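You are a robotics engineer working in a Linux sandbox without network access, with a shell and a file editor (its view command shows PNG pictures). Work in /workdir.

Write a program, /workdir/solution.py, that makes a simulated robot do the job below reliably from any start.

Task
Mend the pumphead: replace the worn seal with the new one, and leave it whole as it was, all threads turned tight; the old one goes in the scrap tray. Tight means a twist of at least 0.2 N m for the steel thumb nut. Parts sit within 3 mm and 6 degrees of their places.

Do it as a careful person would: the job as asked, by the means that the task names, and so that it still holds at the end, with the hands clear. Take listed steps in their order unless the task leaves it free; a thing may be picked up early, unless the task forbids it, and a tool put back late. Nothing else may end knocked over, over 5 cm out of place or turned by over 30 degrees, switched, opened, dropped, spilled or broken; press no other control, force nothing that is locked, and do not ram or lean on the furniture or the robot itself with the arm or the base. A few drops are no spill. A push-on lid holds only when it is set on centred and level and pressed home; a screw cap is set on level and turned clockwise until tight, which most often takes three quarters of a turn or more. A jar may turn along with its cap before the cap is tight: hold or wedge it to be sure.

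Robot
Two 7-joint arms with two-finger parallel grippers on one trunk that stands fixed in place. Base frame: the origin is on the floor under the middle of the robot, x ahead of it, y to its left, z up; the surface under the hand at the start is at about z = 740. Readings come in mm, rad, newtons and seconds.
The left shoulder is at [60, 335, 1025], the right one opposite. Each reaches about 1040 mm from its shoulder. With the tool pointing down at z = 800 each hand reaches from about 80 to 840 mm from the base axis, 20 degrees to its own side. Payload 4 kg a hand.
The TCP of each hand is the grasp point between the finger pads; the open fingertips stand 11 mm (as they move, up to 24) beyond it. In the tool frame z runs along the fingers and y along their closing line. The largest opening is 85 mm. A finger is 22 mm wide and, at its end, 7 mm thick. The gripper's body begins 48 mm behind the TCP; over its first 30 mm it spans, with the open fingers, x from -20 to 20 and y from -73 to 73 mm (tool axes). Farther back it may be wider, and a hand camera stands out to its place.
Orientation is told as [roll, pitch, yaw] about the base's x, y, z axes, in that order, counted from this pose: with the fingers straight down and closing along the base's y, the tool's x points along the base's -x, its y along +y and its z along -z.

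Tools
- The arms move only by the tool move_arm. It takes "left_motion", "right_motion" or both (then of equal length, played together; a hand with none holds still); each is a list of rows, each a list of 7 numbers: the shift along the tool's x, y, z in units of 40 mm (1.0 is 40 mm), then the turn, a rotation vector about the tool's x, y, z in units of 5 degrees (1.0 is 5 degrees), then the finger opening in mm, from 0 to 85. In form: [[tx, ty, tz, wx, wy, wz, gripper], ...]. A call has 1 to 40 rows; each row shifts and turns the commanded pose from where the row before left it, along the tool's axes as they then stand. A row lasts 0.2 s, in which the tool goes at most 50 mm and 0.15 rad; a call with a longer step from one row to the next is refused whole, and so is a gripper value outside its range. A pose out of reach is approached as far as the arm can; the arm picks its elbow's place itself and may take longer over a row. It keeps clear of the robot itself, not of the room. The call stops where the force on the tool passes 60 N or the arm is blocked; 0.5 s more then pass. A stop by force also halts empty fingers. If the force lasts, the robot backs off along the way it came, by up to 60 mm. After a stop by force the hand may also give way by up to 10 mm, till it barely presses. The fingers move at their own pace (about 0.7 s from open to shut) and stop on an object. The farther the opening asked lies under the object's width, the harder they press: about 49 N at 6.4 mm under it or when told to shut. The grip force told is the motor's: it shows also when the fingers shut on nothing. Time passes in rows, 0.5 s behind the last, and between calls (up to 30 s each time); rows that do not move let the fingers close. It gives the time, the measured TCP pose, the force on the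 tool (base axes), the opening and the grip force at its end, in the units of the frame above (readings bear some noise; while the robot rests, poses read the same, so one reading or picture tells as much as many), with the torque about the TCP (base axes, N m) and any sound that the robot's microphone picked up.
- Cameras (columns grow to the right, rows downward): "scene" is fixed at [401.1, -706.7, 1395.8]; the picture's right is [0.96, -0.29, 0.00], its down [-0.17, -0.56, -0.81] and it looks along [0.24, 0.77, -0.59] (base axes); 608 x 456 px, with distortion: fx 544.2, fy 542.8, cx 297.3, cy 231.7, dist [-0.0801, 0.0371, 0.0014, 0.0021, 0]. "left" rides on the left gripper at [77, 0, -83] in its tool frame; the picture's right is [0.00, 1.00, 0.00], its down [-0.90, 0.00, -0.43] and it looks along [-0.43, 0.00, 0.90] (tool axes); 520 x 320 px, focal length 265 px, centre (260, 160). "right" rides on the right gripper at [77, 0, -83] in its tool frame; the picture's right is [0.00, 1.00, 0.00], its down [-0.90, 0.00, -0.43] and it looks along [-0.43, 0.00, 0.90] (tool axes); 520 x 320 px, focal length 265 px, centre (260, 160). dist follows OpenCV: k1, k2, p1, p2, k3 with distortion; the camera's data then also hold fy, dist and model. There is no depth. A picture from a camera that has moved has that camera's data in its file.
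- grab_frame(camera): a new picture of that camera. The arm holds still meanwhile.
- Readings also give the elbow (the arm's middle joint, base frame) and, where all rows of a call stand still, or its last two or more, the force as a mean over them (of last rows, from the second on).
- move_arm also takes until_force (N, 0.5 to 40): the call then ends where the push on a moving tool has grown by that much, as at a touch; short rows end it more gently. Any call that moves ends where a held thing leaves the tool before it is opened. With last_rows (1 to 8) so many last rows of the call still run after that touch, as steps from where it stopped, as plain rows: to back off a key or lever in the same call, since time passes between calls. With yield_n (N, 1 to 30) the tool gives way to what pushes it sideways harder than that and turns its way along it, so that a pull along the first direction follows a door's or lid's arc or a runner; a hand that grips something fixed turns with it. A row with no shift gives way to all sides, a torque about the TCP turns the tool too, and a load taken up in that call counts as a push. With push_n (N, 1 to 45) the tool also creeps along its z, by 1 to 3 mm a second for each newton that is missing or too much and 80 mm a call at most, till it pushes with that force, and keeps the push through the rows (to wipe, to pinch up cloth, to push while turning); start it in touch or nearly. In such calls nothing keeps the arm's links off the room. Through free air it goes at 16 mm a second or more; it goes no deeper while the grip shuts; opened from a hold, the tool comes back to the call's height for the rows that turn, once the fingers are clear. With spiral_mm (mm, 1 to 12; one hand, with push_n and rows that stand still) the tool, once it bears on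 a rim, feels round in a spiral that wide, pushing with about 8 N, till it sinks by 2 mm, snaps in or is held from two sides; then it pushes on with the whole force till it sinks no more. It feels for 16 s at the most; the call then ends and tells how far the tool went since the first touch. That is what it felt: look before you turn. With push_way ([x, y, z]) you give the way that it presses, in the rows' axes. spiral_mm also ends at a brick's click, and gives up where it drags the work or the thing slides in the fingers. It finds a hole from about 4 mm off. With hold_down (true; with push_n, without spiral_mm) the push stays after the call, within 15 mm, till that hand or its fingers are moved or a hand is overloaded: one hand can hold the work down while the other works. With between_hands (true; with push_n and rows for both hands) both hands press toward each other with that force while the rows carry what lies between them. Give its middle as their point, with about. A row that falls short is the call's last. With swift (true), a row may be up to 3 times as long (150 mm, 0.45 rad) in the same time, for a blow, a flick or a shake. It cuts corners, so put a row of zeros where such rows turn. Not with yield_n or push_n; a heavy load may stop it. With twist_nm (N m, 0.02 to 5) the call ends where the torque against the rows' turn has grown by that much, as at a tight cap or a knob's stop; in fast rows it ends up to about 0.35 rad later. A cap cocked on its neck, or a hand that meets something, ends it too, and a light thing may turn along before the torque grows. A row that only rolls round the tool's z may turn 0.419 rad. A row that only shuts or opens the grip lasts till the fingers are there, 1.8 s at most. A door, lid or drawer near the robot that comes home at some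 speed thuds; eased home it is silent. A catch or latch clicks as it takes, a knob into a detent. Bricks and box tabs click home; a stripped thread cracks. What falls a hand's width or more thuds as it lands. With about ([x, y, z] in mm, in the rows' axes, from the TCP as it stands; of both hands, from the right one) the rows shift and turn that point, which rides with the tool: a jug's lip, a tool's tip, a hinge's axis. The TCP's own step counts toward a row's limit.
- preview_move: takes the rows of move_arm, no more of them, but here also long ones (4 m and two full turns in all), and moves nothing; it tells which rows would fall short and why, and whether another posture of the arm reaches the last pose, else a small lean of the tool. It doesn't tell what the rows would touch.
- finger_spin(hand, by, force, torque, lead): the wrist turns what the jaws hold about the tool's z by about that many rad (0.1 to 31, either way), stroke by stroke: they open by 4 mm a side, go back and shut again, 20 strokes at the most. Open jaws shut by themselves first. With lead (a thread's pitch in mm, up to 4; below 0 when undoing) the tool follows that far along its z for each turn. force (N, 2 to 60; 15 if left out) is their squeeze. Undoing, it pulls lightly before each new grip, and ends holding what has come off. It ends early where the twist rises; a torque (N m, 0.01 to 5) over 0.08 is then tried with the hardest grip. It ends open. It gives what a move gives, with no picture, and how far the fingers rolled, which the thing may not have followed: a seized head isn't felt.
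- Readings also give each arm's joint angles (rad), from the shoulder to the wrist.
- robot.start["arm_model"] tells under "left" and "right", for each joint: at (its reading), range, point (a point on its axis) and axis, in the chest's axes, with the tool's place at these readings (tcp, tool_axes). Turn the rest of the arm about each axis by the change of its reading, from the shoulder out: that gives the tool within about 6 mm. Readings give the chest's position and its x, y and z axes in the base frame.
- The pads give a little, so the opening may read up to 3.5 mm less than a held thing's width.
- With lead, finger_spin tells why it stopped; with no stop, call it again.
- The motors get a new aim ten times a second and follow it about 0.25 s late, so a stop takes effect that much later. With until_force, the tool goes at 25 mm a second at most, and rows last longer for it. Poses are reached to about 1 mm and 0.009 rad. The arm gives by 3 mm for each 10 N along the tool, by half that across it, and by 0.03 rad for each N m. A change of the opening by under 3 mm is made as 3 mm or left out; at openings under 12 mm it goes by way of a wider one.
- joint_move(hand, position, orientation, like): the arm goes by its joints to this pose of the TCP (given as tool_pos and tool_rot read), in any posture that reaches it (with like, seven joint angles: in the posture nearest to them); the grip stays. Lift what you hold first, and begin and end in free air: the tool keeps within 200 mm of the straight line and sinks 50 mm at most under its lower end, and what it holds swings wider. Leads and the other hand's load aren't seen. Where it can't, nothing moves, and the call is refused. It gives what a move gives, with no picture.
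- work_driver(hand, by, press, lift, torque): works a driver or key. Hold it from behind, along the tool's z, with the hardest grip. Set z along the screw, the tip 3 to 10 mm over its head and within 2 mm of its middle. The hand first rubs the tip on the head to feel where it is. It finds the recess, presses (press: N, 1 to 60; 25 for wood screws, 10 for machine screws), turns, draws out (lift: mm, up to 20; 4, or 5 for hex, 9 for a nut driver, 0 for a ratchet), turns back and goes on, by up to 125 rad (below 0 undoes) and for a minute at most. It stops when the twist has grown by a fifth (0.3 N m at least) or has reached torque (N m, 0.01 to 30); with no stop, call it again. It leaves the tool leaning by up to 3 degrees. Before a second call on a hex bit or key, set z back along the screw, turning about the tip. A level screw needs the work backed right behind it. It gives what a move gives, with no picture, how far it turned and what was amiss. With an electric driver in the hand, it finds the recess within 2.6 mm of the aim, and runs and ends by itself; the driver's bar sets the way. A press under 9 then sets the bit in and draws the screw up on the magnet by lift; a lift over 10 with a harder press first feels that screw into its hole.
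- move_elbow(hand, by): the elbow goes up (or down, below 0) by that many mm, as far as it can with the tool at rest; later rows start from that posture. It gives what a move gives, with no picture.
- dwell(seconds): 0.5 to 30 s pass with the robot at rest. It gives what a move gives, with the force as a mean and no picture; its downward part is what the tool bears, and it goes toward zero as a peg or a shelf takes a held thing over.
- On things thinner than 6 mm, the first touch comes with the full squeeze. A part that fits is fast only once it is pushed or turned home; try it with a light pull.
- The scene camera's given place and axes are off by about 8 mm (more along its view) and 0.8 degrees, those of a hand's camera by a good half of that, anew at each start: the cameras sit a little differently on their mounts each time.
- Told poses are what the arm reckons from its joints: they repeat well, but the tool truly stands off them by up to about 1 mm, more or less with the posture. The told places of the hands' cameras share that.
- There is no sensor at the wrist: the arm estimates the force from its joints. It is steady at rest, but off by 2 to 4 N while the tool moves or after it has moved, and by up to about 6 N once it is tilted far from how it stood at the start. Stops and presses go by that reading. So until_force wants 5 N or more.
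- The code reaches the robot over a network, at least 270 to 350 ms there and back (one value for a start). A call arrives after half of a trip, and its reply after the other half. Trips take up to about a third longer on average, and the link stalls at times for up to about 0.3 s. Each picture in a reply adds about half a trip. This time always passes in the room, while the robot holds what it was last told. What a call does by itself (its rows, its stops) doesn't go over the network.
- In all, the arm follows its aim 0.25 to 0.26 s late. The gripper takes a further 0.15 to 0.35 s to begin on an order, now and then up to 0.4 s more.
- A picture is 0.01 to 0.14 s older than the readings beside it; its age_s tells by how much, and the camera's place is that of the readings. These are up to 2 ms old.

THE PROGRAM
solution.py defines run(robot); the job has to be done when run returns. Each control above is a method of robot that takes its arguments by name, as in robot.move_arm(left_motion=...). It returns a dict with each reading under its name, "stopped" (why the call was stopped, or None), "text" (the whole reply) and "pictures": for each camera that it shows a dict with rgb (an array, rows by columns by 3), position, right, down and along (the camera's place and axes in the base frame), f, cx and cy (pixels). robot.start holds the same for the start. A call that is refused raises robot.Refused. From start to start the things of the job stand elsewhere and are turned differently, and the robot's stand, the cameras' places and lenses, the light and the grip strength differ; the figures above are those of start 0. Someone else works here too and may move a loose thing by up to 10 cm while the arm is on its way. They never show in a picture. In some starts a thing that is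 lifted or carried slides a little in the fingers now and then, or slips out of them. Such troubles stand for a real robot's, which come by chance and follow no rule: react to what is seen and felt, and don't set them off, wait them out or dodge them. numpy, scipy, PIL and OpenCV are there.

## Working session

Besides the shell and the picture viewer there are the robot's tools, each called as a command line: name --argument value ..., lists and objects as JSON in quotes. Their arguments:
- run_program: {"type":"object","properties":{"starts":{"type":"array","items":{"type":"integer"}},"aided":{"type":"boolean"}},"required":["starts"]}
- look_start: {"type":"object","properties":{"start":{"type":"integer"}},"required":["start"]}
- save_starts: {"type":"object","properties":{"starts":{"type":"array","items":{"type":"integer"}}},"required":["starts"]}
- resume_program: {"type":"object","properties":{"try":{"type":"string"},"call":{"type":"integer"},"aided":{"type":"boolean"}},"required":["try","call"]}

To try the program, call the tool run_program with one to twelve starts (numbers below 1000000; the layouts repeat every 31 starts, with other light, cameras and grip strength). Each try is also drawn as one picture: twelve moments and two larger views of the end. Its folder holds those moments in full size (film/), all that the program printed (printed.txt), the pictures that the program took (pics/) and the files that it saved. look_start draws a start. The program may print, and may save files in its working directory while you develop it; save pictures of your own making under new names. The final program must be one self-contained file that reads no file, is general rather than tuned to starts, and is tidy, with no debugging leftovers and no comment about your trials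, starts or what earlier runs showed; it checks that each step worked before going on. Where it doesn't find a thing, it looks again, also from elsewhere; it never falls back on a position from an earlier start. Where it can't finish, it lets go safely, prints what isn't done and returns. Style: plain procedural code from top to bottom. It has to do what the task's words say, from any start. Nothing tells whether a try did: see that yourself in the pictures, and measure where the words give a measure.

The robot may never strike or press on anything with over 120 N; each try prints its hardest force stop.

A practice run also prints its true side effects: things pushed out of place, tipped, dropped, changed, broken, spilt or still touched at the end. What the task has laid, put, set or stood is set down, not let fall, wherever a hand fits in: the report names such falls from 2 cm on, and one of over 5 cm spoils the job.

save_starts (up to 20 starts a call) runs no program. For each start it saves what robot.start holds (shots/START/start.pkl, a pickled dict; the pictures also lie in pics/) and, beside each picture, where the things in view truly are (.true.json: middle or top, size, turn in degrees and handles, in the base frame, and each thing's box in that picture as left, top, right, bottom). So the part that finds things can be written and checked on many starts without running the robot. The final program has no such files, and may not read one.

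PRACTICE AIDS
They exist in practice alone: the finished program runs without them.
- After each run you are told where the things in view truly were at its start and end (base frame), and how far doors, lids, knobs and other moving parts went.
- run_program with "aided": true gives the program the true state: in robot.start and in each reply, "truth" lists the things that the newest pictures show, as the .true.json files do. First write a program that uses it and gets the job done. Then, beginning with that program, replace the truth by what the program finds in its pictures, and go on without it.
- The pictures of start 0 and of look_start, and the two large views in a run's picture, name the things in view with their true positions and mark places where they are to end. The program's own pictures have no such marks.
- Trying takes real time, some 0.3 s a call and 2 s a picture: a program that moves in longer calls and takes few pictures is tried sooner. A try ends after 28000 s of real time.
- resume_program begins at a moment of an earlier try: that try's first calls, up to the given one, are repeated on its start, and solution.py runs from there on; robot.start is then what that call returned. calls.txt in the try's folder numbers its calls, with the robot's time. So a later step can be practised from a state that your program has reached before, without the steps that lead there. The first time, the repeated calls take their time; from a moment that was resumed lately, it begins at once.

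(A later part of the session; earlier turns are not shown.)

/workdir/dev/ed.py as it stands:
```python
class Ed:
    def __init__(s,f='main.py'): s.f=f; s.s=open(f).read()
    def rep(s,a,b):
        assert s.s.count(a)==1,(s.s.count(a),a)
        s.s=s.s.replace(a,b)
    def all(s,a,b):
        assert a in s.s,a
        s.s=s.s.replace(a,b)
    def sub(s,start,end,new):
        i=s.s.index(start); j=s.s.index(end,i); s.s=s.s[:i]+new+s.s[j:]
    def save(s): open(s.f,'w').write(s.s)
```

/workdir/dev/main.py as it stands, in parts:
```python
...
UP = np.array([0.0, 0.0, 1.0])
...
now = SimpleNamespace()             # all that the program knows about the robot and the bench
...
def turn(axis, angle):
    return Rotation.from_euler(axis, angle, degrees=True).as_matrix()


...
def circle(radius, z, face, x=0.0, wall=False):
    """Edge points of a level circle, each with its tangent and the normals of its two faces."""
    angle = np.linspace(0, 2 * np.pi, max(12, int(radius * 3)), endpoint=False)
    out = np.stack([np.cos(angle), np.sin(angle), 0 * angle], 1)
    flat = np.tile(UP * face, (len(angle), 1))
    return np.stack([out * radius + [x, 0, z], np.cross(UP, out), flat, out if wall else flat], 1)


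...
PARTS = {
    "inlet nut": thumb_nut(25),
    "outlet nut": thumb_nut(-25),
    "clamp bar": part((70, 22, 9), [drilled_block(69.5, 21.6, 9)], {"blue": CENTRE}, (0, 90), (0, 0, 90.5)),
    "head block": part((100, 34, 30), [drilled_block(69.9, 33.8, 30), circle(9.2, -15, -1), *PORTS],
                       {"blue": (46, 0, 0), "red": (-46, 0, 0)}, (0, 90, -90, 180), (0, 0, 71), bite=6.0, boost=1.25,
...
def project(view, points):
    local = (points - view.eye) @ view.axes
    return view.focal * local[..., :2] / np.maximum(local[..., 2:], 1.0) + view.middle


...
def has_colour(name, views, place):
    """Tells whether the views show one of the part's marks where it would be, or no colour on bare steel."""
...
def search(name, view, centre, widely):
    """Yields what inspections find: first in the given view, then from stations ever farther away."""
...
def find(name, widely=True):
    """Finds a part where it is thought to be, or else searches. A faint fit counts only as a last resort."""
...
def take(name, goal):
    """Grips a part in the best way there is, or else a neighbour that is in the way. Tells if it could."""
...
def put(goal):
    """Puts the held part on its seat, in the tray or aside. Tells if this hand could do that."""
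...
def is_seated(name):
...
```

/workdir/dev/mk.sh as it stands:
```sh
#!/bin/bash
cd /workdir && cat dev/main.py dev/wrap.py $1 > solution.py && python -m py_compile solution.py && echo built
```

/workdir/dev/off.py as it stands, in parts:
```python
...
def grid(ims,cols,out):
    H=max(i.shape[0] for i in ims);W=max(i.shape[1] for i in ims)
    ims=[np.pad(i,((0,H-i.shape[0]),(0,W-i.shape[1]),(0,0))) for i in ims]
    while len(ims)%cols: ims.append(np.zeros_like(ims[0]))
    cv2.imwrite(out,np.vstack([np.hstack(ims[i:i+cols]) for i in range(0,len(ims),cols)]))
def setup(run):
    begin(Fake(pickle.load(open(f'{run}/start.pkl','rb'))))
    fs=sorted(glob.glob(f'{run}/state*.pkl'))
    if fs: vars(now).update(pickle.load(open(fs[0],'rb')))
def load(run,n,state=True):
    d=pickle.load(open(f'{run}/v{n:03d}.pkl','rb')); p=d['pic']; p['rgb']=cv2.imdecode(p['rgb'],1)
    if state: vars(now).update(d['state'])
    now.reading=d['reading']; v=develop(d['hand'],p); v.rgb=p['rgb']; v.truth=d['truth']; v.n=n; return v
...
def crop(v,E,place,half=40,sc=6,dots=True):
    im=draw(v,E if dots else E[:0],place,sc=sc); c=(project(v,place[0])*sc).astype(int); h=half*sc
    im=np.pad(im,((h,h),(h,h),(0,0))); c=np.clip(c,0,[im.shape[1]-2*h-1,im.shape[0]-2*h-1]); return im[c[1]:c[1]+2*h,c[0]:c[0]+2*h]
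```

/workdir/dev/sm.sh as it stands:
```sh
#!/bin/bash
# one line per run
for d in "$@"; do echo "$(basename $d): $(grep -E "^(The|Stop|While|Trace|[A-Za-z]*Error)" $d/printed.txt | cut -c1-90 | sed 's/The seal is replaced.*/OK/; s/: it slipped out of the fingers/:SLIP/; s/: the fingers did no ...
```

View /workdir/dev/flip.png

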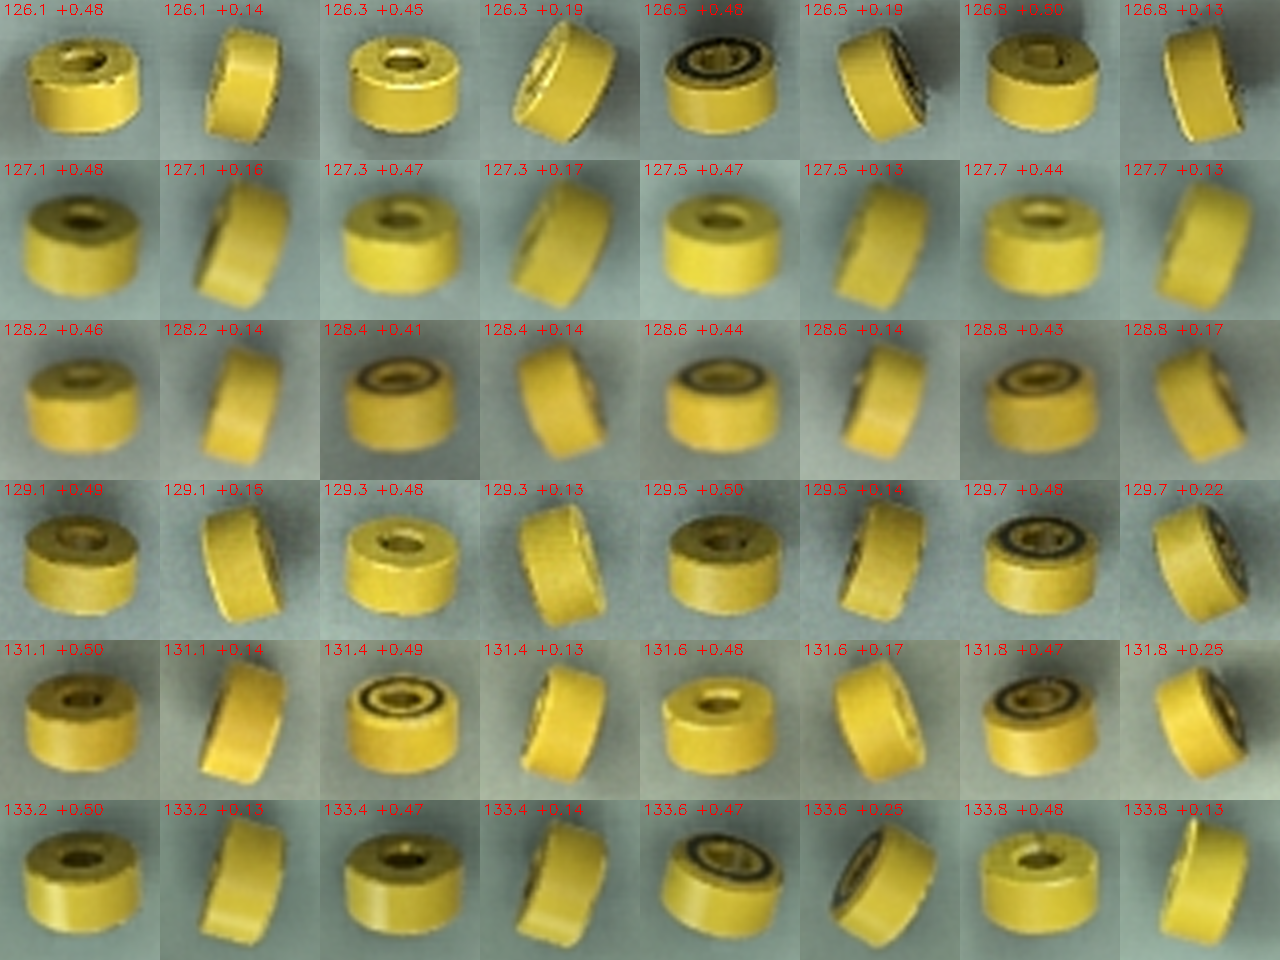

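```bash
cd /workdir/dev; cat > t_face2.py <<'E'
from off import *
S=pickle.load(open('face.pkl','rb'))
spring={'126.5','128.4','128.6','128.8','129.7','131.4','131.8','133.6'}
rows=[]
def meas(v,c,ax,img):
    to=(v.eye-c)/np.linalg.norm(v.eye-c); cs=ax[:,2]@to; face=np.sign(cs)
    a=np.arange(0,360,10); out=turn('z',a[:,None])[:,:,0]@ax.T
    w=(1-(out@to)**2)**2
    vals=[]
    for r in (4.3,6.1,7.8):
        p=np.float32(project(v,c+out*r+ax[:,2]*4.5*face))[None]
        vals.append(cv2.remap(img,p,None,cv2.INTER_LINEAR)[0])
    i,m,o=vals
    return abs(cs),m.mean()/((i.mean()+o.mean())/2),(w*m).sum()/((w*(i+o)/2).sum())
for s in S:
    setup(s['run']); ax=turn('z',s['h'])@turn('y',s['tilt']); key=f"{s['run'][-3:]}.{s['i']}"
    lab=(key in spring) if 60<s['tt']<120 else s['tt']<60
    for n in s['pics']:
        v=load(s['run'],n); f=v.rgb.astype(np.float32)
        a=meas(v,s['c'],ax,f[...,1]-f[...,2]+10); b=meas(v,s['c'],ax,f[...,1].copy()); c=meas(v,s['c'],ax,f[...,0].copy())
        rows.append((lab,a[0],a[1],a[2],b[1],b[2],c[1],c[2]))
R=np.array(rows); np.set_printoptions(precision=2)
for lo,hi in ((0.1,0.3),(0.3,0.6),(0.6,1.01)):
    for lab in (1,0):
        r=R[(R[:,0]==lab)&(R[:,1]>lo)&(R[:,1]<=hi)]
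        print(lo,hi,'spring' if lab else 'plain ',len(r),'min',r[:,2:].min(0),'max',r[:,2:].max(0))
E
python3 t_face2.py
```

```text
0.1 0.3 spring 8 min [0.89 0.8  0.82 0.72 0.81 0.7 ] max [1.   1.01 0.97 0.93 0.97 0.94]
0.1 0.3 plain  16 min [1.   1.01 0.99 0.98 0.99 0.98] max [1.03 1.07 1.04 1.08 1.05 1.09]
0.3 0.6 spring 8 min [0.63 0.57 0.34 0.33 0.34 0.32] max [0.88 0.82 0.73 0.65 0.75 0.67]
0.3 0.6 plain  16 min [1.   1.01 0.9  0.94 0.92 0.96] max [1.1  1.12 1.09 1.07 1.09 1.07]
0.6 1.01 spring 44 min [0.29 0.28 0.14 0.14 0.17 0.17] max [0.8  0.79 0.82 0.82 0.79 0.79]
0.6 1.01 plain  16 min [1.07 1.07 1.01 1.01 1.02 1.02] max [1.15 1.15 1.06 1.06 1.06 1.06]
```

```bash
cd /workdir/dev; PYTHONPATH=. python3 - <<'E'
from ed import Ed
e=Ed()
e.rep('''        "red": (red > 0.6) & (blue > -0.2)}.items()}

''','''        "red": (red > 0.6) & (blue > -0.2)}.items()}
    view.yellowness = np.float32(rgb[..., 1]) - rgb[..., 2] + 10

''')
e.rep('''def is_other_part(name, centre):''','''def is_reversed(name, views, place):
    """Tells whether the new seal lies the other way round. Its top has a dark spring in it, its bottom is plain."""
    if name != "new seal":
        return False
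    centre, axes = place
    view = max(views, key=lambda view: abs((view.eye - centre) @ axes[:, 2]) / np.linalg.norm(view.eye - centre))
    face = np.sign((view.eye - centre) @ axes[:, 2])
    rings = [project(view, centre + circle(radius, 4.5 * face, face)[:, 0] @ axes.T) for radius in (4.3, 6.1, 7.8)]
    inner, groove, outer = (cv2.remap(view.yellowness, np.float32([ring]), None, cv2.INTER_LINEAR).mean()
                            for ring in rings)
    return (groove < 0.94 * (inner + outer) / 2) != (face > 0)


def is_other_part(name, centre):''')
e.rep('''    found = level if level.gain > (0.92 if axes[2, 2] > 0.95 else 1.0) * found.gain else found
''','''    found = level if level.gain > (0.92 if axes[2, 2] > 0.95 else 1.0) * found.gain else found
    if is_reversed(name, views, found.place):
        found.place = found.place[0], found.place[1] @ turn("x", 180)
''')
e.rep('''    if found.quality < (0.2 if is_seated(name) else 0.3) or not has_colour(name, [view], found.place):
        return False
''','''    if (found.quality < (0.2 if is_seated(name) else 0.3) or not has_colour(name, [view], found.place)
            or is_reversed(name, [view], found.place)):
        return False
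''')
e.save()
E
cat > t_face3.py <<'E'
from off import *
import re,os
def ratio(view,centre,axes):
    face=np.sign((view.eye-centre)@axes[:,2])
    rings=[project(view,centre+circle(r,4.5*face,face)[:,0]@axes.T) for r in (4.3,6.1,7.8)]
    i,g,o=(cv2.remap(view.yellowness,np.float32([r]),None,cv2.INTER_LINEAR).mean() for r in rings)
    return g/((i+o)/2),(view.eye-centre)@axes[:,2]/np.linalg.norm(view.eye-centre)
out=[]
for run in sorted(glob.glob('/workdir/runs/0[23][0-9]_*')):
    if not os.path.exists(run+'/start.pkl') or not glob.glob(run+'/state*'): continue
    pics=[]; ins=False; ready=False; upset=False
    for l in open(run+'/printed.txt'):
        m=re.search(r'\[(\d+)\] picture',l)
        if m: pics.append(int(m.group(1))); ins=False
        if 'inspect: new seal q' in l: ins=True
        m=re.search(r'find: new seal \[(.*?)\] yaw (\S+) tilt (\d+)/(\S+) TRUE \[(.*?)\] yaw (\S+) tilt (\d+) err \[(.*?)\](.*)',l)
        if m and 'stale' not in m.group(9) and np.abs(np.array(m.group(8).split(),float)).max()<4:
            try:
                if not ready: setup(run); ready=True
                c=np.array(m.group(1).split(),float); ax=turn('z',float(m.group(4)))@turn('y',float(m.group(3)))
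                rs=[ratio(load(run,n),c,ax) for n in pics[-2 if ins else -1:]]
            except Exception as x: continue
            r=max(rs,key=lambda r:abs(r[1])); out.append((run[-12:],pics[-1],int(m.group(7)),c[2]>800,ins,r[0],r[1]))
pickle.dump(out,open('face3.pkl','wb'))
for seated in (0,1):
    for lo,hi in ((0,20),(20,70),(70,120),(120,181)):
        o=sorted([x for x in out if x[3]==seated and lo<=x[2]<hi],key=lambda x:-x[5])
        if o: print('seated' if seated else 'loose',lo,len(o),'median %.2f min %.2f'%(o[len(o)//2][5],o[-1][5]),[(x[0],x[1],x[4],round(float(x[5]),2),round(float(x[6]),2)) for x in o[:5]])
E
time python3 t_face3.py
```

```text
loose 0 196 median 0.48 min 0.30 [('/021_start25', 295, False, 0.83, 0.89), ('/021_start25', 251, False, 0.82, 0.89), ('/021_start25', 238, False, 0.79, 0.89), ('/021_start25', 50, False, 0.72, 0.89), ('/034_start50', 646, False, 0.7, 0.9)]
loose 20 26 median 0.72 min 0.42 [('/021_start22', 227, False, 0.94, 0.48), ('/022_start22', 225, False, 0.93, 0.47), ('/022_start22', 44, False, 0.93, 0.48), ('/021_start22', 43, False, 0.92, 0.49), ('037_start115', 51, True, 0.89, 0.47)]
loose 70 4 median 0.96 min 0.91 [('037_start113', 295, True, 1.04, 0.35), ('/034_start53', 1024, True, 0.96, -0.34), ('/021_start25', 279, False, 0.96, 0.21), ('/028_start44', 323, True, 0.91, 0.37)]
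loose 120 5 median 1.11 min 1.10 [('037_start113', 332, True, 1.13, 0.91), ('/021_start25', 263, False, 1.11, -0.92), ('037_start115', 262, True, 1.11, 0.91), ('/028_start44', 301, True, 1.11, -0.94), ('037_start115', 292, True, 1.1, 0.91)]
seated 0 63 median 0.56 min 0.31 [('/028_start44', 371, False, 0.79, 0.89), ('035_start104', 260, False, 0.77, 0.9), ('/034_start50', 1019, False, 0.76, 0.91), ('038_start124', 302, False, 0.71, 0.89), ('/034_start48', 249, False, 0.7, 0.88)]
seated 120 2 median 1.18 min 1.18 [('037_start113', 347, False, 1.24, 0.9), ('037_start115', 326, False, 1.18, 0.9)]
real	0m23.567s
user	0m19.571s
sys	0m3.130s
```

```bash
cd /workdir/dev; cat > t_face4.py <<'E'
from off import *
import re,os
D=[]
for run in sorted(glob.glob('/workdir/runs/0[234][0-9]_*')):
    if not os.path.exists(run+'/start.pkl') or not glob.glob(run+'/state*'): continue
    pics=[]; ins=False; ready=False
    for l in open(run+'/printed.txt'):
        m=re.search(r'\[(\d+)\] picture',l)
        if m: pics.append(int(m.group(1))); ins=False
        if 'inspect: new seal q' in l: ins=True
        m=re.search(r'find: new seal \[(.*?)\] yaw (\S+) tilt (\d+)/(\S+) TRUE \[(.*?)\] yaw (\S+) tilt (\d+) err \[(.*?)\](.*)',l)
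        if m and 'stale' not in m.group(9) and np.abs(np.array(m.group(8).split(),float)).max()<4 and 20<int(m.group(7))<120:
            try:
                if not ready: setup(run); ready=True
                c=np.array(m.group(1).split(),float); ax=turn('z',float(m.group(4)))@turn('y',float(m.group(3)))
                vs=[load(run,n) for n in pics[-2 if ins else -1:]]
            except Exception as x: continue
            v=max(vs,key=lambda v:abs((v.eye-c)@ax[:,2])/np.linalg.norm(v.eye-c))
            v.edges=None; v.colour=None
            D.append((run[-12:],int(m.group(7)),v,c,ax))
pickle.dump(D,open('face4.pkl','wb'))
ims=[]
for run,tt,v,c,ax in D:
    if '040_' in run: continue
    face=np.sign((v.eye-c)@ax[:,2]); E=circle(6.1,4.5*face,face)[::2]
    i,g,o=(cv2.remap(v.yellowness,np.float32([project(v,c+circle(r,4.5*face,face)[:,0]@ax.T)]),None,cv2.INTER_LINEAR).mean() for r in (4.3,6.1,7.8))
    im=crop(v,E,(c,ax),half=20,sc=4).copy(); cv2.putText(im,f"{run.strip('/').replace('start','')} {v.n} {2*g/(i+o):.2f}",(2,14),0,0.45,(0,0,255),1); ims.append(im)
grid(ims,8,'flip.png')
E
python3 t_face4.py
```

```text
(no output)
```

View /workdir/dev/flip.png

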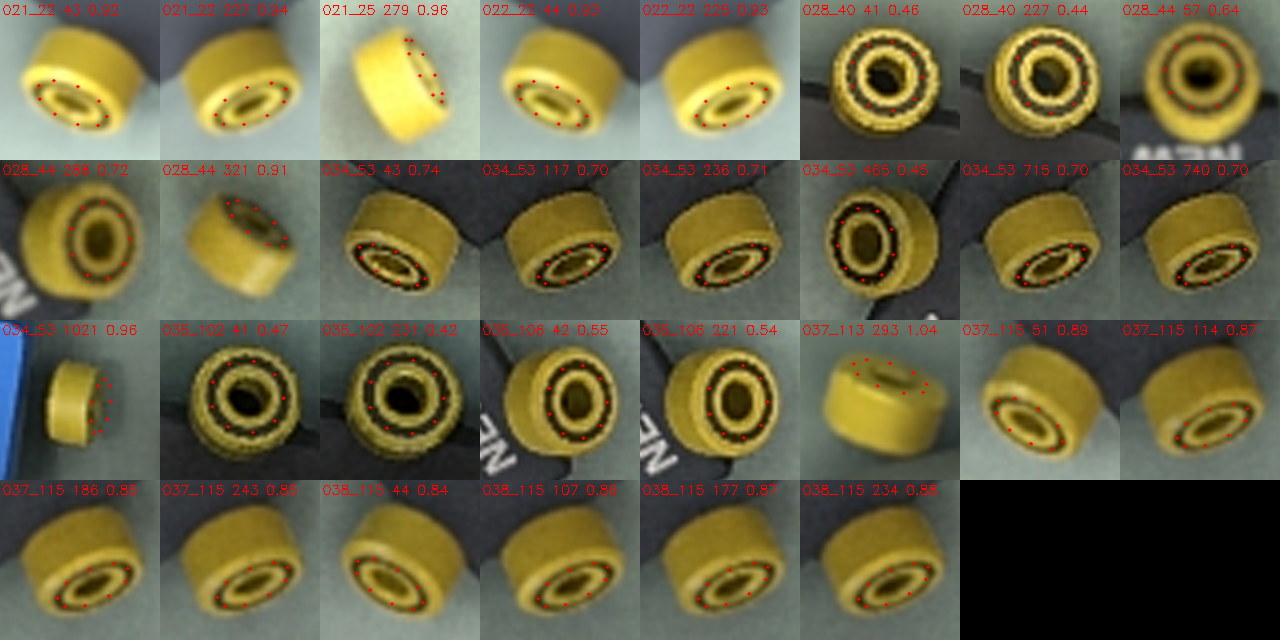

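```bash
cd /workdir/dev; cat > t_face5.py <<'E'
from off import *
import re,os
D=[]
spring={'126.5','128.4','128.6','128.8','129.7','131.4','131.8','133.6'}
for s in pickle.load(open('face.pkl','rb')):
    setup(s['run']); ax=turn('z',s['h'])@turn('y',s['tilt']); key=f"{s['run'][-3:]}.{s['i']}"
    lab=(key in spring) if 60<s['tt']<120 else s['tt']<60
    for n in s['pics']+s['extra']:
        v=load(s['run'],n); v.edges=v.colour=None; l=lab
        if 60<s['tt']<120 and (v.eye-s['c'])@ax[:,2]<0: l=not lab
        D.append((key,l,v,s['c'],ax))
for run,tt,v,c,ax in pickle.load(open('face4.pkl','rb')):
    if '040_' not in run and tt<70: D.append((run,True,v,c,ax))
for run,n,tt,seated,ins,r,cs in pickle.load(open('face3.pkl','rb')):
    if tt>120 or (tt<20 and r>0.6):
        R='/workdir/runs/'+run.strip('/'); setup(R); v=load(R,n); v.edges=v.colour=None
        L=open(R+'/printed.txt').read(); L=L[L.index(f'[{n}] picture'):]; m=re.search(r'find: new seal \[(.*?)\] yaw (\S+) tilt (\d+)/(\S+) TRUE',L)
        D.append((run,tt<20,v,np.array(m.group(1).split(),float),turn('z',float(m.group(4)))@turn('y',float(m.group(3)))))
pickle.dump(D,open('face5.pkl','wb'))
E
python3 t_face5.py; cat > t_face6.py <<'E'
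from off import *
D=pickle.load(open('face5.pkl','rb'))
for nm,(a,b,c0,k) in {'G-B':(0,1,-1,10),'R-B':(1,0,-1,10),'R+G-B':(1,1,-1,0),'R-B/2':(1,0,-.5,0),'R':(1,0,0,0)}.items():
  for p in (0,2,4):
    res=[]
    for key,lab,v,c,ax in D:
        f=v.rgb.astype(np.float32); img=np.float32(a*f[...,0]+b*f[...,1]+c0*f[...,2]+k)
        to=(v.eye-c)/np.linalg.norm(v.eye-c); cs=ax[:,2]@to; face=np.sign(cs)
        out=turn('z',np.arange(0,360,10)[:,None])[:,:,0]@ax.T; w=(1-(out@to)**2)**p
        i,g,o=[w@cv2.remap(img,np.float32(project(v,c+out*r+ax[:,2]*4.5*face))[None],None,cv2.INTER_LINEAR)[0] for r in (4.3,6.1,7.8)]
        res.append((lab,abs(cs),2*g/(i+o)))
    R=np.array(res); s=f'{nm:6s} p={p} '
    for lo,hi in ((0.1,0.3),(0.3,0.6),(0.6,1.01)):
        r=R[(R[:,1]>lo)&(R[:,1]<=hi)]; s+=f' | spring({(r[:,0]==1).sum()}) <= {r[r[:,0]==1,2].max():.2f} plain({(r[:,0]==0).sum()}) >= {r[r[:,0]==0,2].min():.2f}'
    print(s)
E
python3 t_face6.py
```

```text
Traceback (most recent call last):
  File "/workdir/dev/t_face5.py", line 16, in <module>
    R='/workdir/runs/'+run.strip('/'); setup(R); v=load(R,n); v.edges=v.colour=None
                                       ~~~~~^^^
  File "/workdir/dev/off.py", line 28, in setup
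    begin(Fake(pickle.load(open(f'{run}/start.pkl','rb'))))
                           ~~~~^^^^^^^^^^^^^^^^^^^^^^^^^
FileNotFoundError: [Errno 2] No such file or directory: '/workdir/runs/s/021_start3/start.pkl'
Traceback (most recent call last):
  File "/workdir/dev/t_face6.py", line 2, in <module>
    D=pickle.load(open('face5.pkl','rb'))
                  ~~~~^^^^^^^^^^^^^^^^^^
FileNotFoundError: [Errno 2] No such file or directory: 'face5.pkl'
```

```bash
cd /workdir/dev; sed -i "s|run.strip('/'); setup|run.split('/')[-1]; setup|" t_face5.py; python3 t_face5.py && python3 t_face6.py
```

```text
G-B    p=0  | spring(16) <= 1.02 plain(33) >= 0.99 | spring(34) <= 0.94 plain(30) >= 0.99 | spring(105) <= 0.84 plain(23) >= 1.07
G-B    p=2  | spring(16) <= 1.05 plain(33) >= 0.98 | spring(34) <= 0.88 plain(30) >= 1.01 | spring(105) <= 0.83 plain(23) >= 1.07
G-B    p=4  | spring(16) <= 1.06 plain(33) >= 0.98 | spring(34) <= 0.86 plain(30) >= 1.01 | spring(105) <= 0.83 plain(23) >= 1.07
R-B    p=0  | spring(16) <= 1.01 plain(33) >= 0.99 | spring(34) <= 0.95 plain(30) >= 0.99 | spring(105) <= 0.88 plain(23) >= 1.07
R-B    p=2  | spring(16) <= 1.04 plain(33) >= 0.99 | spring(34) <= 0.89 plain(30) >= 1.01 | spring(105) <= 0.88 plain(23) >= 1.07
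R-B    p=4  | spring(16) <= 1.05 plain(33) >= 0.99 | spring(34) <= 0.86 plain(30) >= 1.02 | spring(105) <= 0.87 plain(23) >= 1.07
R+G-B  p=0  | spring(16) <= 1.00 plain(33) >= 0.98 | spring(34) <= 0.87 plain(30) >= 0.94 | spring(105) <= 0.69 plain(23) >= 1.04
R+G-B  p=2  | spring(16) <= 1.01 plain(33) >= 0.96 | spring(34) <= 0.78 plain(30) >= 0.97 | spring(105) <= 0.69 plain(23) >= 1.04
R+G-B  p=4  | spring(16) <= 1.01 plain(33) >= 0.96 | spring(34) <= 0.74 plain(30) >= 0.98 | spring(105) <= 0.69 plain(23) >= 1.04
R-B/2  p=0  | spring(16) <= 1.00 plain(33) >= 0.98 | spring(34) <= 0.88 plain(30) >= 0.94 | spring(105) <= 0.71 plain(23) >= 1.04
R-B/2  p=2  | spring(16) <= 1.00 plain(33) >= 0.96 | spring(34) <= 0.79 plain(30) >= 0.98 | spring(105) <= 0.71 plain(23) >= 1.04
R-B/2  p=4  | spring(16) <= 1.01 plain(33) >= 0.96 | spring(34) <= 0.75 plain(30) >= 0.99 | spring(105) <= 0.70 plain(23) >= 1.04
R      p=0  | spring(16) <= 0.99 plain(33) >= 0.97 | spring(34) <= 0.85 plain(30) >= 0.91 | spring(105) <= 0.79 plain(23) >= 1.02
R      p=2  | spring(16) <= 0.99 plain(33) >= 0.95 | spring(34) <= 0.76 plain(30) >= 0.95 | spring(105) <= 0.79 plain(23) >= 1.02
R      p=4  | spring(16) <= 0.99 plain(33) >= 0.94 | spring(34) <= 0.72 plain(30) >= 0.95 | spring(105) <= 0.79 plain(23) >= 1.02
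```

```bash
cd /workdir/dev; PYTHONPATH=. python3 - <<'E'
from ed import Ed
e=Ed()
e.rep('''    view.yellowness = np.float32(rgb[..., 1]) - rgb[..., 2] + 10
''','''    view.yellowness = np.float32(rgb) @ np.float32([1, 1, -1])
''')
e.sub('''    centre, axes = place
    view = max(views, key=lambda view: abs((view.eye''','''def is_other_part''','''    centre, axes = place
    sights = [(view.eye - centre) @ axes / np.linalg.norm(view.eye - centre) for view in views]
    view, sight = max(zip(views, sights), key=lambda pair: abs(pair[1][2]))
    face = centre + axes[:, 2] * np.sign(sight[2]) * PARTS[name].size[2] / 2
    rings = np.float32([project(view, face + radius * SPOKES @ axes.T) for radius in (4.3, 6.1, 7.8)])
    weights = (1 - (SPOKES @ sight) ** 2) ** 4  # the rings are told apart where they are not foreshortened
    inner, groove, outer = cv2.remap(view.yellowness, rings, None, cv2.INTER_LINEAR) @ weights
    return (groove < 0.87 * (inner + outer) / 2) != (sight[2] > 0)


''')
e.rep('''    return np.array([[out * radius + UP * z, UP, out / 5, out / 5]
                     for out in turn("z", np.arange(0, 360, 10)[:, None])[:, 0] for z in heights])
''','''    return np.array([[out * radius + UP * z, UP, out / 5, out / 5] for out in SPOKES for z in heights])
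''')
e.rep('''CENTRE = (0, 0, 0)
''','''CENTRE = (0, 0, 0)
SPOKES = Rotation.from_rotvec(np.outer(np.arange(0, 360, 10), UP), degrees=True).apply([1, 0, 0])
''')
e.save()
E
cat > t_face7.py <<'E'
from off import *
D=pickle.load(open('face5.pkl','rb')); import collections; C=collections.Counter()
for key,lab,v,c,ax in D:
    v.yellowness=np.float32(v.rgb)@np.float32([1,1,-1]); cs=(v.eye-c)@ax[:,2]/np.linalg.norm(v.eye-c)
    want=bool(lab)!=(cs>0)
    C[abs(cs)>0.3, bool(is_reversed('new seal',[v],(c,ax)))==want, bool(is_reversed('new seal',[v],(c,ax@turn('x',180))))!=want]+=1
print(C)
E
python3 t_face7.py; awk 'length>120{print FNR": "length}' main.py
cat > flipfirst.py <<'E'

# ======== drill: upset the new seal before the job (development only) ========
_learn = learn_bench
def learn_bench():
    _learn()
    name = "new seal"; rng = np.random.default_rng(int(now.robot.start['pictures']['left']['rgb'].sum()))
    for i in range(int(rng.integers(1, 4))):
        try:
            now.sure.discard(name); find(name); centre, axes = now.place[name]
            if axes[2, 2] < -0.9: break
            now.place[name] = centre, axes @ turn("x", 180)
            take(name, "aside"); put("aside")
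        except Mishap as m: print("mishap", m)
    now.sure.discard(name)
E
cd ..; cp dev/main.py dev/main_v9.py; dev/mk.sh dev/flipfirst.py
```

```text
Counter({(np.True_, np.True_, np.True_): 192, (np.False_, np.True_, np.True_): 41, (np.False_, np.False_, np.False_): 8})
built
```

run_program --starts '[146,137,164,134,135,136,138,139]' --aided true

```text
start 146: the program ran to its end; ended at 1461 s after 584 calls; force stops 0; side effects: none; picture: runs/041_start146/film.png
truly, at the start (base frame, mm): wash housing middle [688.0, -100.0, 789.0], turned -90.0 degrees; seal middle [610.0, 199.0, 749.0], turned -178.0 degrees; steel head block middle [688.0, -100.0, 811.0], turned -90.0 degrees; clamp bar middle [688.0, -100.0, 830.0], turned -90.0 degrees; steel thumb nut middle [688.0, -75.0, 842.0], turned -90.0 degrees; steel thumb nut middle [688.0, -125.0, 842.0], turned -90.0 degrees; scrap top [676.0, -259.0, 744.0], turned -115.0 degrees; dark parts board middle [691.0, 110.0, 746.0], turned -88.0 degrees; scrap tray middle [676.0, -259.0, 751.0], turned -115.0 degrees
truly, at the end (base frame, mm): wash housing middle [688.0, -100.0, 789.0], turned -90.0 degrees; seal middle [688.0, -100.0, 808.0], turned 131.0 degrees; steel head block middle [688.0, -99.0, 811.0], turned -90.0 degrees; clamp bar middle [688.0, -100.0, 830.0], turned 90.0 degrees; steel thumb nut middle [688.0, -75.0, 842.0], turned -138.0 degrees; steel thumb nut middle [688.0, -125.0, 842.0], turned -82.0 degrees; worn seal middle [677.0, -259.0, 748.0], turned -90.0 degrees; scrap top [676.0, -259.0, 744.0], turned -115.0 degrees; scrap tray middle [676.0, -259.0, 751.0], turned -115.0 degrees
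                                                                                                                                                                                                                                                                                                                                                                                                                                                                                                                                                                                                                                                                                                                                                                                                                                                                                                                                                                                                                                                                                                                                                                                                                                                                                                                                                                                                                                                                                                                                                                                                                                                                                                                                                                                                                                                                                                                                                                                                                                                                                                                                                                                                                                                                                                                                                                                                                                                                                                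                                                                                                  .

start 137: the program ran to its end; ended at 1388 s after 546 calls; force stops 0; side effects: none; picture: runs/041_start137/film.png
truly, at the start (base frame, mm): wash housing middle [638.0, -100.0, 789.0], turned -90.0 degrees; seal middle [555.0, 207.0, 749.0], turned -116.0 degrees; steel head block middle [638.0, -100.0, 811.0], turned -90.0 degrees; clamp bar middle [638.0, -100.0, 830.0], turned -90.0 degrees; steel thumb nut middle [638.0, -75.0, 842.0], turned -90.0 degrees; steel thumb nut middle [638.0, -125.0, 842.0], turned -90.0 degrees; scrap top [594.0, -271.0, 744.0], turned -105.0 degrees; scrap tray middle [594.0, -271.0, 751.0], turned -105.0 degrees; dark parts board middle [659.0, 133.0, 746.0], turned -91.0 degrees
truly, at the end (base frame, mm): wash housing middle [638.0, -100.0, 789.0], turned -90.0 degrees; steel head block middle [638.0, -99.0, 811.0], turned -90.0 degrees; clamp bar middle [638.0, -100.0, 830.0], turned -90.0 degrees; steel thumb nut middle [638.0, -75.0, 842.0], turned -143.0 degrees; steel thumb nut middle [638.0, -125.0, 842.0], turned -157.0 degrees; worn seal middle [594.0, -272.0, 748.0], turned -89.0 degrees; scrap top [594.0, -271.0, 744.0], turned -105.0 degrees; scrap tray middle [594.0, -271.0, 751.0], turned -105.0 degrees
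                                                                                                                                                                                                                                                                                                                                                                                                                                                                                                                                                                                                                                                                                                                                                                                                                                                                                                                                                                                                                                                                                                                                                                                                                                                                                                                                                                                                                                                                                                                                                                                                                                                                                                                                                                                                                                                                                                                                                                                                                                                                                                                                                                                                                                                                                                                                                                                                                                                                                                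                                                                                                  .

start 164: the program ran to its end; ended at 1272 s after 524 calls; force stops 0; side effects: none; picture: runs/041_start164/film.png
truly, at the start (base frame, mm): wash housing middle [638.0, 50.0, 789.0], turned -90.0 degrees; seal middle [587.0, 36.0, 749.0], turned 87.0 degrees; steel head block middle [638.0, 50.0, 811.0], turned -90.0 degrees; clamp bar middle [638.0, 50.0, 830.0], turned -90.0 degrees; steel thumb nut middle [638.0, 75.0, 842.0], turned -90.0 degrees; steel thumb nut middle [638.0, 25.0, 842.0], turned -90.0 degrees; scrap top [611.0, -88.0, 744.0], turned -88.0 degrees; scrap tray middle [611.0, -88.0, 751.0], turned -88.0 degrees; dark parts board middle [506.0, 282.0, 746.0], turned -128.0 degrees
truly, at the end (base frame, mm): wash housing middle [637.0, 50.0, 789.0], turned -90.0 degrees; steel head block middle [638.0, 50.0, 811.0], turned -89.0 degrees; clamp bar middle [638.0, 50.0, 830.0], turned -90.0 degrees; steel thumb nut middle [638.0, 75.0, 842.0], turned 171.0 degrees; steel thumb nut middle [638.0, 25.0, 842.0], turned -81.0 degrees; worn seal middle [612.0, -90.0, 748.0], turned -96.0 degrees; scrap top [611.0, -88.0, 744.0], turned -88.0 degrees; dark parts board middle [506.0, 282.0, 746.0], turned -128.0 degrees; manifold lid middle [638.0, -760.0, 768.0], turned -180.0 degrees
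                                                                                                                                                                                                                                                                                                                                                                                                                                                                                                                                                                                                                                                                                                                                                                                                                                                                                                                                                                                                                                                                                                                                                                                                                                                                                                                                                                                                                                                                                                                                                                                                                                                                                                                                                                                                                                                                                                                                                                                                                                                                                                                                                                                                                                                                                                                                                                                                                                                                                                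                                                                                                  .

start 134: the program ran to its end; ended at 1619 s after 654 calls; force stops 0; side effects: none; picture: runs/041_start134/film.png
truly, at the start (base frame, mm): wash housing middle [688.0, -100.0, 789.0], turned -90.0 degrees; seal middle [644.0, -111.0, 752.0], turned 69.0 degrees; steel head block middle [688.0, -100.0, 811.0], turned -90.0 degrees; clamp bar middle [688.0, -100.0, 830.0], turned -90.0 degrees; steel thumb nut middle [688.0, -75.0, 842.0], turned -90.0 degrees; steel thumb nut middle [688.0, -125.0, 842.0], turned -90.0 degrees; scrap top [658.0, -276.0, 744.0], turned -60.0 degrees; scrap tray middle [658.0, -276.0, 751.0], turned -60.0 degrees
truly, at the end (base frame, mm): wash housing middle [689.0, -100.0, 789.0], turned -90.0 degrees; steel head block middle [688.0, -99.0, 811.0], turned -90.0 degrees; clamp bar middle [688.0, -99.0, 830.0], turned -90.0 degrees; steel thumb nut middle [688.0, -75.0, 842.0], turned -136.0 degrees; steel thumb nut middle [688.0, -125.0, 842.0], turned -169.0 degrees; worn seal middle [659.0, -275.0, 748.0], turned -90.0 degrees; scrap top [658.0, -276.0, 744.0], turned -60.0 degrees; scrap tray middle [658.0, -276.0, 751.0], turned -60.0 degrees
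                                                                                                                                                                                                                                                                                                                                                                                                                                                                                                                                                                                                                                                                                                                                                                                                                                                                                                                                                                                                                                                                                                                                                                                                                                                                                                                                                                                                                                                                                                                                                                                                                                                                                                                                                                                                                                                                                                                                                                                                                                                                                                                                                                                                                                                                                                                                                                                                                                                                                                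                                                                                                  .

start 135: the program ran to its end; ended at 1195 s after 496 calls; force stops 0; side effects: none; picture: runs/041_start135/film.png
truly, at the start (base frame, mm): wash housing middle [688.0, -100.0, 789.0], turned -90.0 degrees; seal middle [551.0, 249.0, 744.0], turned 117.0 degrees; steel head block middle [688.0, -100.0, 811.0], turned -90.0 degrees; clamp bar middle [688.0, -100.0, 830.0], turned -90.0 degrees; steel thumb nut middle [688.0, -75.0, 842.0], turned -90.0 degrees; steel thumb nut middle [688.0, -125.0, 842.0], turned -90.0 degrees; scrap top [633.0, -288.0, 744.0], turned -74.0 degrees; dark parts board middle [618.0, 90.0, 746.0], turned -85.0 degrees; scrap tray middle [633.0, -288.0, 751.0], turned -74.0 degrees
truly, at the end (base frame, mm): seal middle [688.0, -100.0, 808.0], turned 155.0 degrees; worn seal middle [634.0, -288.0, 748.0], turned -90.0 degrees; scrap top [633.0, -288.0, 744.0], turned -74.0 degrees; scrap tray middle [633.0, -288.0, 751.0], turned -74.0 degrees
                                                                                                                                                                                                                                                                                                                                                                                                                                                                                                                                                                                                                                                                                                                                                                                                                                                                                                                                                                                                                                                                                                                                                                                                                                                                                                              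                                                                                                                                                                                                                                                                                                                                                                                                                                                                                                                                                                                                                                                                                                                                                                                                                                                                                                                                                                                                                                                                                                                                                                                                                                                                                    .

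start 136: the program ran to its end; ended at 1313 s after 511 calls; force stops 0; side effects: none; picture: runs/041_start136/film.png
truly, at the start (base frame, mm): wash housing middle [638.0, -50.0, 789.0], turned -90.0 degrees; seal middle [501.0, 299.0, 744.0], turned -93.0 degrees; steel head block middle [638.0, -50.0, 811.0], turned -90.0 degrees; clamp bar middle [638.0, -50.0, 830.0], turned -90.0 degrees; steel thumb nut middle [638.0, -25.0, 842.0], turned -90.0 degrees; steel thumb nut middle [638.0, -75.0, 842.0], turned -90.0 degrees; scrap top [539.0, -226.0, 744.0], turned -124.0 degrees; scrap tray middle [539.0, -226.0, 751.0], turned -124.0 degrees; dark parts board middle [672.0, 150.0, 746.0], turned -99.0 degrees
truly, at the end (base frame, mm): wash housing middle [638.0, -50.0, 789.0], turned -90.0 degrees; steel head block middle [639.0, -49.0, 811.0], turned -90.0 degrees; clamp bar middle [638.0, -49.0, 830.0], turned -89.0 degrees; steel thumb nut middle [638.0, -25.0, 842.0], turned -168.0 degrees; steel thumb nut middle [638.0, -75.0, 842.0], turned -166.0 degrees; worn seal middle [541.0, -226.0, 748.0], turned -112.0 degrees; scrap top [539.0, -226.0, 744.0], turned -124.0 degrees; scrap tray middle [539.0, -226.0, 751.0], turned -124.0 degrees
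                                                                                                                                                                                                                                                                                                                                                                                                                                                                                                                                                                                                                                                                                                                                                                                                                                                                                                                                                                                                                                                                                                                                                                                                                                                                                                                                                                                                                                                                                                                                                                                                                                                                                                                                                                                                                                                                                                                                                                                                                                                                                                                                                                                                                                                                                                                                                                                                                                                                                                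                                                                                                  .

start 138: the program ran to its end; ended at 1260 s after 509 calls; force stops 0; side effects: none; picture: runs/041_start138/film.png
truly, at the start (base frame, mm): wash housing middle [638.0, -50.0, 789.0], turned -90.0 degrees; seal middle [586.0, 181.0, 752.0], turned -129.0 degrees; steel head block middle [638.0, -50.0, 811.0], turned -90.0 degrees; clamp bar middle [638.0, -50.0, 830.0], turned -90.0 degrees; steel thumb nut middle [638.0, -25.0, 842.0], turned -90.0 degrees; steel thumb nut middle [638.0, -75.0, 842.0], turned -90.0 degrees; scrap top [577.0, -261.0, 744.0], turned -87.0 degrees; dark parts board middle [556.0, 173.0, 746.0], turned -117.0 degrees; scrap tray middle [577.0, -261.0, 751.0], turned -87.0 degrees
truly, at the end (base frame, mm): wash housing middle [639.0, -50.0, 789.0], turned -90.0 degrees; backup ring middle [638.0, -50.0, 800.0], turned -90.0 degrees; seal middle [638.0, -50.0, 808.0], turned 2.0 degrees; steel head block middle [639.0, -49.0, 811.0], turned -90.0 degrees; clamp bar middle [639.0, -50.0, 830.0], turned -90.0 degrees; steel thumb nut middle [638.0, -25.0, 842.0], turned -164.0 degrees; steel thumb nut middle [638.0, -75.0, 842.0], turned -77.0 degrees; worn seal middle [577.0, -261.0, 748.0], turned -95.0 degrees; scrap top [577.0, -261.0, 744.0], turned -87.0 degrees; scrap tray middle [577.0, -261.0, 751.0], turned -87.0 degrees; dark parts board middle [556.0, 173.0, 746.0], turned -117.0 degrees
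                                                                                                                                                                                                                                                                                                                                                                                                                                                                                                                                                                                                                                                                                                                                                                                                                                                                                                                                                                                                                                                                                                                                                                                                                                                                                                                                                                                                                                                                                                                                                                                                                                                                                                                                                                                                                                                                                                                                                                                                                                                                                                                                                                                                                                                                                                                                                                                                                                                                                                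                                                                                                  .

start 139: the program ran to its end; ended at 1241 s after 505 calls; force stops 0; side effects: none; picture: runs/041_start139/film.png
truly, at the start (base frame, mm): wash housing middle [638.0, -50.0, 789.0], turned -90.0 degrees; seal middle [757.0, 238.0, 744.0], turned -139.0 degrees; steel head block middle [638.0, -50.0, 811.0], turned -90.0 degrees; clamp bar middle [638.0, -50.0, 830.0], turned -90.0 degrees; steel thumb nut middle [638.0, -25.0, 842.0], turned -90.0 degrees; steel thumb nut middle [638.0, -75.0, 842.0], turned -90.0 degrees; scrap top [632.0, -237.0, 744.0], turned -99.0 degrees; dark parts board middle [595.0, 148.0, 746.0], turned -88.0 degrees; scrap tray middle [632.0, -237.0, 751.0], turned -99.0 degrees
truly, at the end (base frame, mm): wash housing middle [638.0, -50.0, 789.0], turned -90.0 degrees; backup ring middle [638.0, -50.0, 800.0], turned -90.0 degrees; seal middle [638.0, -50.0, 808.0], turned 152.0 degrees; steel head block middle [638.0, -49.0, 811.0], turned -90.0 degrees; clamp bar middle [638.0, -50.0, 830.0], turned -90.0 degrees; steel thumb nut middle [638.0, -25.0, 842.0], turned -147.0 degrees; steel thumb nut middle [638.0, -75.0, 842.0], turned -110.0 degrees; worn seal middle [632.0, -236.0, 748.0], turned -90.0 degrees; scrap top [632.0, -237.0, 744.0], turned -99.0 degrees; scrap tray middle [632.0, -237.0, 751.0], turned -99.0 degrees; dark parts board middle [595.0, 148.0, 746.0], turned -88.0 degrees
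                                                                                                                                                                                                                                                                                                                                                                                                                                                                                                                                                                                                                                                                                                                                                                                                                                                                                                                                                                                                                                                                                                                                                                                                                                                                                                                                                                                                                                                                                                                                                                                                                                                                                                                                                                                                                                                                                                                                                                                                                                                                                                                                                                                                                                                                                                                                                                                                                                                                                                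                                                                                                  .
```

```bash
cd /workdir; dev/sm.sh runs/041_*; python3 - <<'E'
import re,glob
for f in sorted(glob.glob('/workdir/runs/041_*/printed.txt')):
    t=open(f).read(); t=t[t.index('== new seal -> seat'):]; 
    print(f.split('/')[-2],[f"{a}|{b}{'S' if float(z)>800 else ''}" for z,a,b in re.findall(r'find: new seal \[.*? (\S+) *\] yaw \S+ tilt (\d+)/\S+ TRUE \[.*?\] yaw \S+ tilt (\d+)',t)],
      'last tilts', {n:re.findall(r'find: '+n+r' .*?TRUE \[.*?\] yaw \S+ tilt (\d+)',t)[-1] for n in ('head block','clamp bar','inlet nut','outlet nut')})
E
grep -n "new seal" runs/041_start134/printed.txt | grep -E "find:|measure|The " | cut -c1-170 | tail -22
```

```text
041_start134: new seal: the arm could not take the pose for it. clamp bar: the arm could not take the pose for it. OK  | none 0 oor 30 pics 86
041_start135: OK  | none 0 oor 0 pics 57
041_start136: OK  | none 0 oor 0 pics 65
041_start137: OK  | none 0 oor 0 pics 66
041_start138: OK  | none 0 oor 0 pics 63
041_start139: OK  | none 0 oor 0 pics 63
041_start146: clamp bar:SLIP. head block:SLIP. clamp bar:NOGRIP. OK  | none 0 oor 0 pics 79
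041_start164: OK  | none 0 oor 0 pics 59
041_start134 ['176|180', '89|90', '91|90', '175|180', '91|90', '0|0', '0|0S'] last tilts {'head block': '0', 'clamp bar': '0', 'inlet nut': '0', 'outlet nut': '0'}
041_start135 ['91|90', '0|0', '0|0S'] last tilts {'head block': '0', 'clamp bar': '0', 'inlet nut': '0', 'outlet nut': '0'}
041_start136 ['177|180', '92|90', '0|0', '0|0S'] last tilts {'head block': '0', 'clamp bar': '0', 'inlet nut': '0', 'outlet nut': '0'}
041_start137 ['176|180', '94|90', '0|0', '0|0S'] last tilts {'head block': '0', 'clamp bar': '0', 'inlet nut': '0', 'outlet nut': '0'}
041_start138 ['175|180', '90|90', '0|0', '0|0S'] last tilts {'head block': '0', 'clamp bar': '0', 'inlet nut': '0', 'outlet nut': '0'}
041_start139 ['174|180', '92|90', '0|0', '0|0S'] last tilts {'head block': '0', 'clamp bar': '0', 'inlet nut': '0', 'outlet nut': '0'}
041_start146 ['89|90', '0|0', '0|0S'] last tilts {'head block': '0', 'clamp bar': '180', 'inlet nut': '0', 'outlet nut': '0'}
041_start164 ['90|90', '0|0', '0|0S'] last tilts {'head block': '0', 'clamp bar': '0', 'inlet nut': '0', 'outlet nut': '0'}
101:  find: new seal [ 642.9 -110.8  753.1] yaw -1.8 tilt 0/0 TRUE [ 644. -111.  752.] yaw 69.0 tilt 0 err [-1.1  0.2  1.1] (12.4s cpu)
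114:  find: new seal [ 642.9 -110.5  753.4] yaw 3.9 tilt 0/0 TRUE [ 644. -111.  752.] yaw 69.0 tilt 0 err [-1.1  0.5  1.4] (5.9s cpu)
136:  measure_hold: new seal off [ 0.1  0.  22.2] lean -146.7 TRUE [ 591. -110.  788.] yaw -22.0 tilt 74 err [-1.  -0.3  0.2] (0.7s cpu)
153:  find: new seal [ 591.7 -133.3  748. ] yaw 166.9 tilt 89/-103 TRUE [ 592. -133.  749.] yaw -14.0 tilt 90 err [-0.3 -0.3 -1. ] (6.1s cpu)
176:  measure_hold: new seal off [ 0.1  0.  22.3] lean -60.8 TRUE [ 591. -120.  788.] yaw 30.0 tilt 164 err [-1.  -0.4  0.2] (0.7s cpu)
193:  find: new seal [ 589.1 -141.4  744.6] yaw 3.1 tilt 175/-114 TRUE [ 590. -141.  744.] yaw 25.0 tilt 180 err [-0.9 -0.4  0.6] (6.3s cpu)
487:  find: new seal [ 589.5 -141.1  744.6] yaw -5.4 tilt 176/-129 TRUE [ 590. -141.  744.] yaw 25.0 tilt 180 err [-0.5 -0.1  0.6] (7.4s cpu)
509:  measure_hold: new seal off [-8.7  0.  22. ] lean 130.9 TRUE [ 580. -141.  790.] yaw 22.0 tilt 105 err [-0.3  1.1  0.5] (0.9s cpu)
526:  find: new seal [ 582.3 -127.7  749. ] yaw 173.9 tilt 89/-91 TRUE [ 583. -128.  749.] yaw -1.0 tilt 90 err [-0.7  0.3 -0. ] (6.9s cpu)
539:The new seal: the arm could not take the pose for it.
550:  find: new seal [ 580.9 -127.   745.4] yaw -2.0 tilt 91/90 TRUE [ 583. -128.  749.] yaw -1.0 tilt 90 err [-2.1  1.  -3.6] (6.3s cpu)
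599:  measure_hold: new seal off [-0.2 -0.  22.4] lean -60.8 TRUE [ 578. -128.  790.] yaw -28.0 tilt 166 err [-1.4  0.  -2.9] (0.8s cpu)
616:  find: new seal [ 570.  -126.2  743.2] yaw -1.2 tilt 175/175 TRUE [ 571. -127.  744.] yaw -22.0 tilt 180 err [-1.   0.8 -0.8] (7.3s cpu)
639:  measure_hold: new seal off [ 6.8  0.  23. ] lean -144.8 TRUE [ 571. -131.  794.] yaw -15.0 tilt 105 err [-0.   0.2 -1.5] (0.9s cpu)
656:  find: new seal [ 580.1 -143.2  748.9] yaw -149.8 tilt 91/120 TRUE [ 580. -143.  749.] yaw 30.0 tilt 90 err [ 0.1 -0.2 -0.1] (7.5s cpu)
678:  measure_hold: new seal off [ 0.4  0.  21.9] lean -60.5 TRUE [ 571. -131.  788.] yaw -33.0 tilt 15 err [-1.1  0.6  0.9] (0.9s cpu)
695:  find: new seal [ 559.8 -128.3  744.9] yaw -4.7 tilt 0/0 TRUE [ 560. -128.  744.] yaw 104.0 tilt 0 err [-0.2 -0.3  0.9] (7.6s cpu)
716:  measure_hold: new seal off [ 0.3  0.  21.9] lean 0.0 TRUE [ 688. -100.  860.] yaw 134.0 tilt 0 err [-0.6  1.   0.6] (0.8s cpu)
734:  find: new seal [688.3 -99.8 808. ] yaw 89.7 tilt 0/0 TRUE [ 688. -100.  808.] yaw 134.0 tilt 0 err [ 0.3  0.2 -0. ] (0.5s cpu)
```

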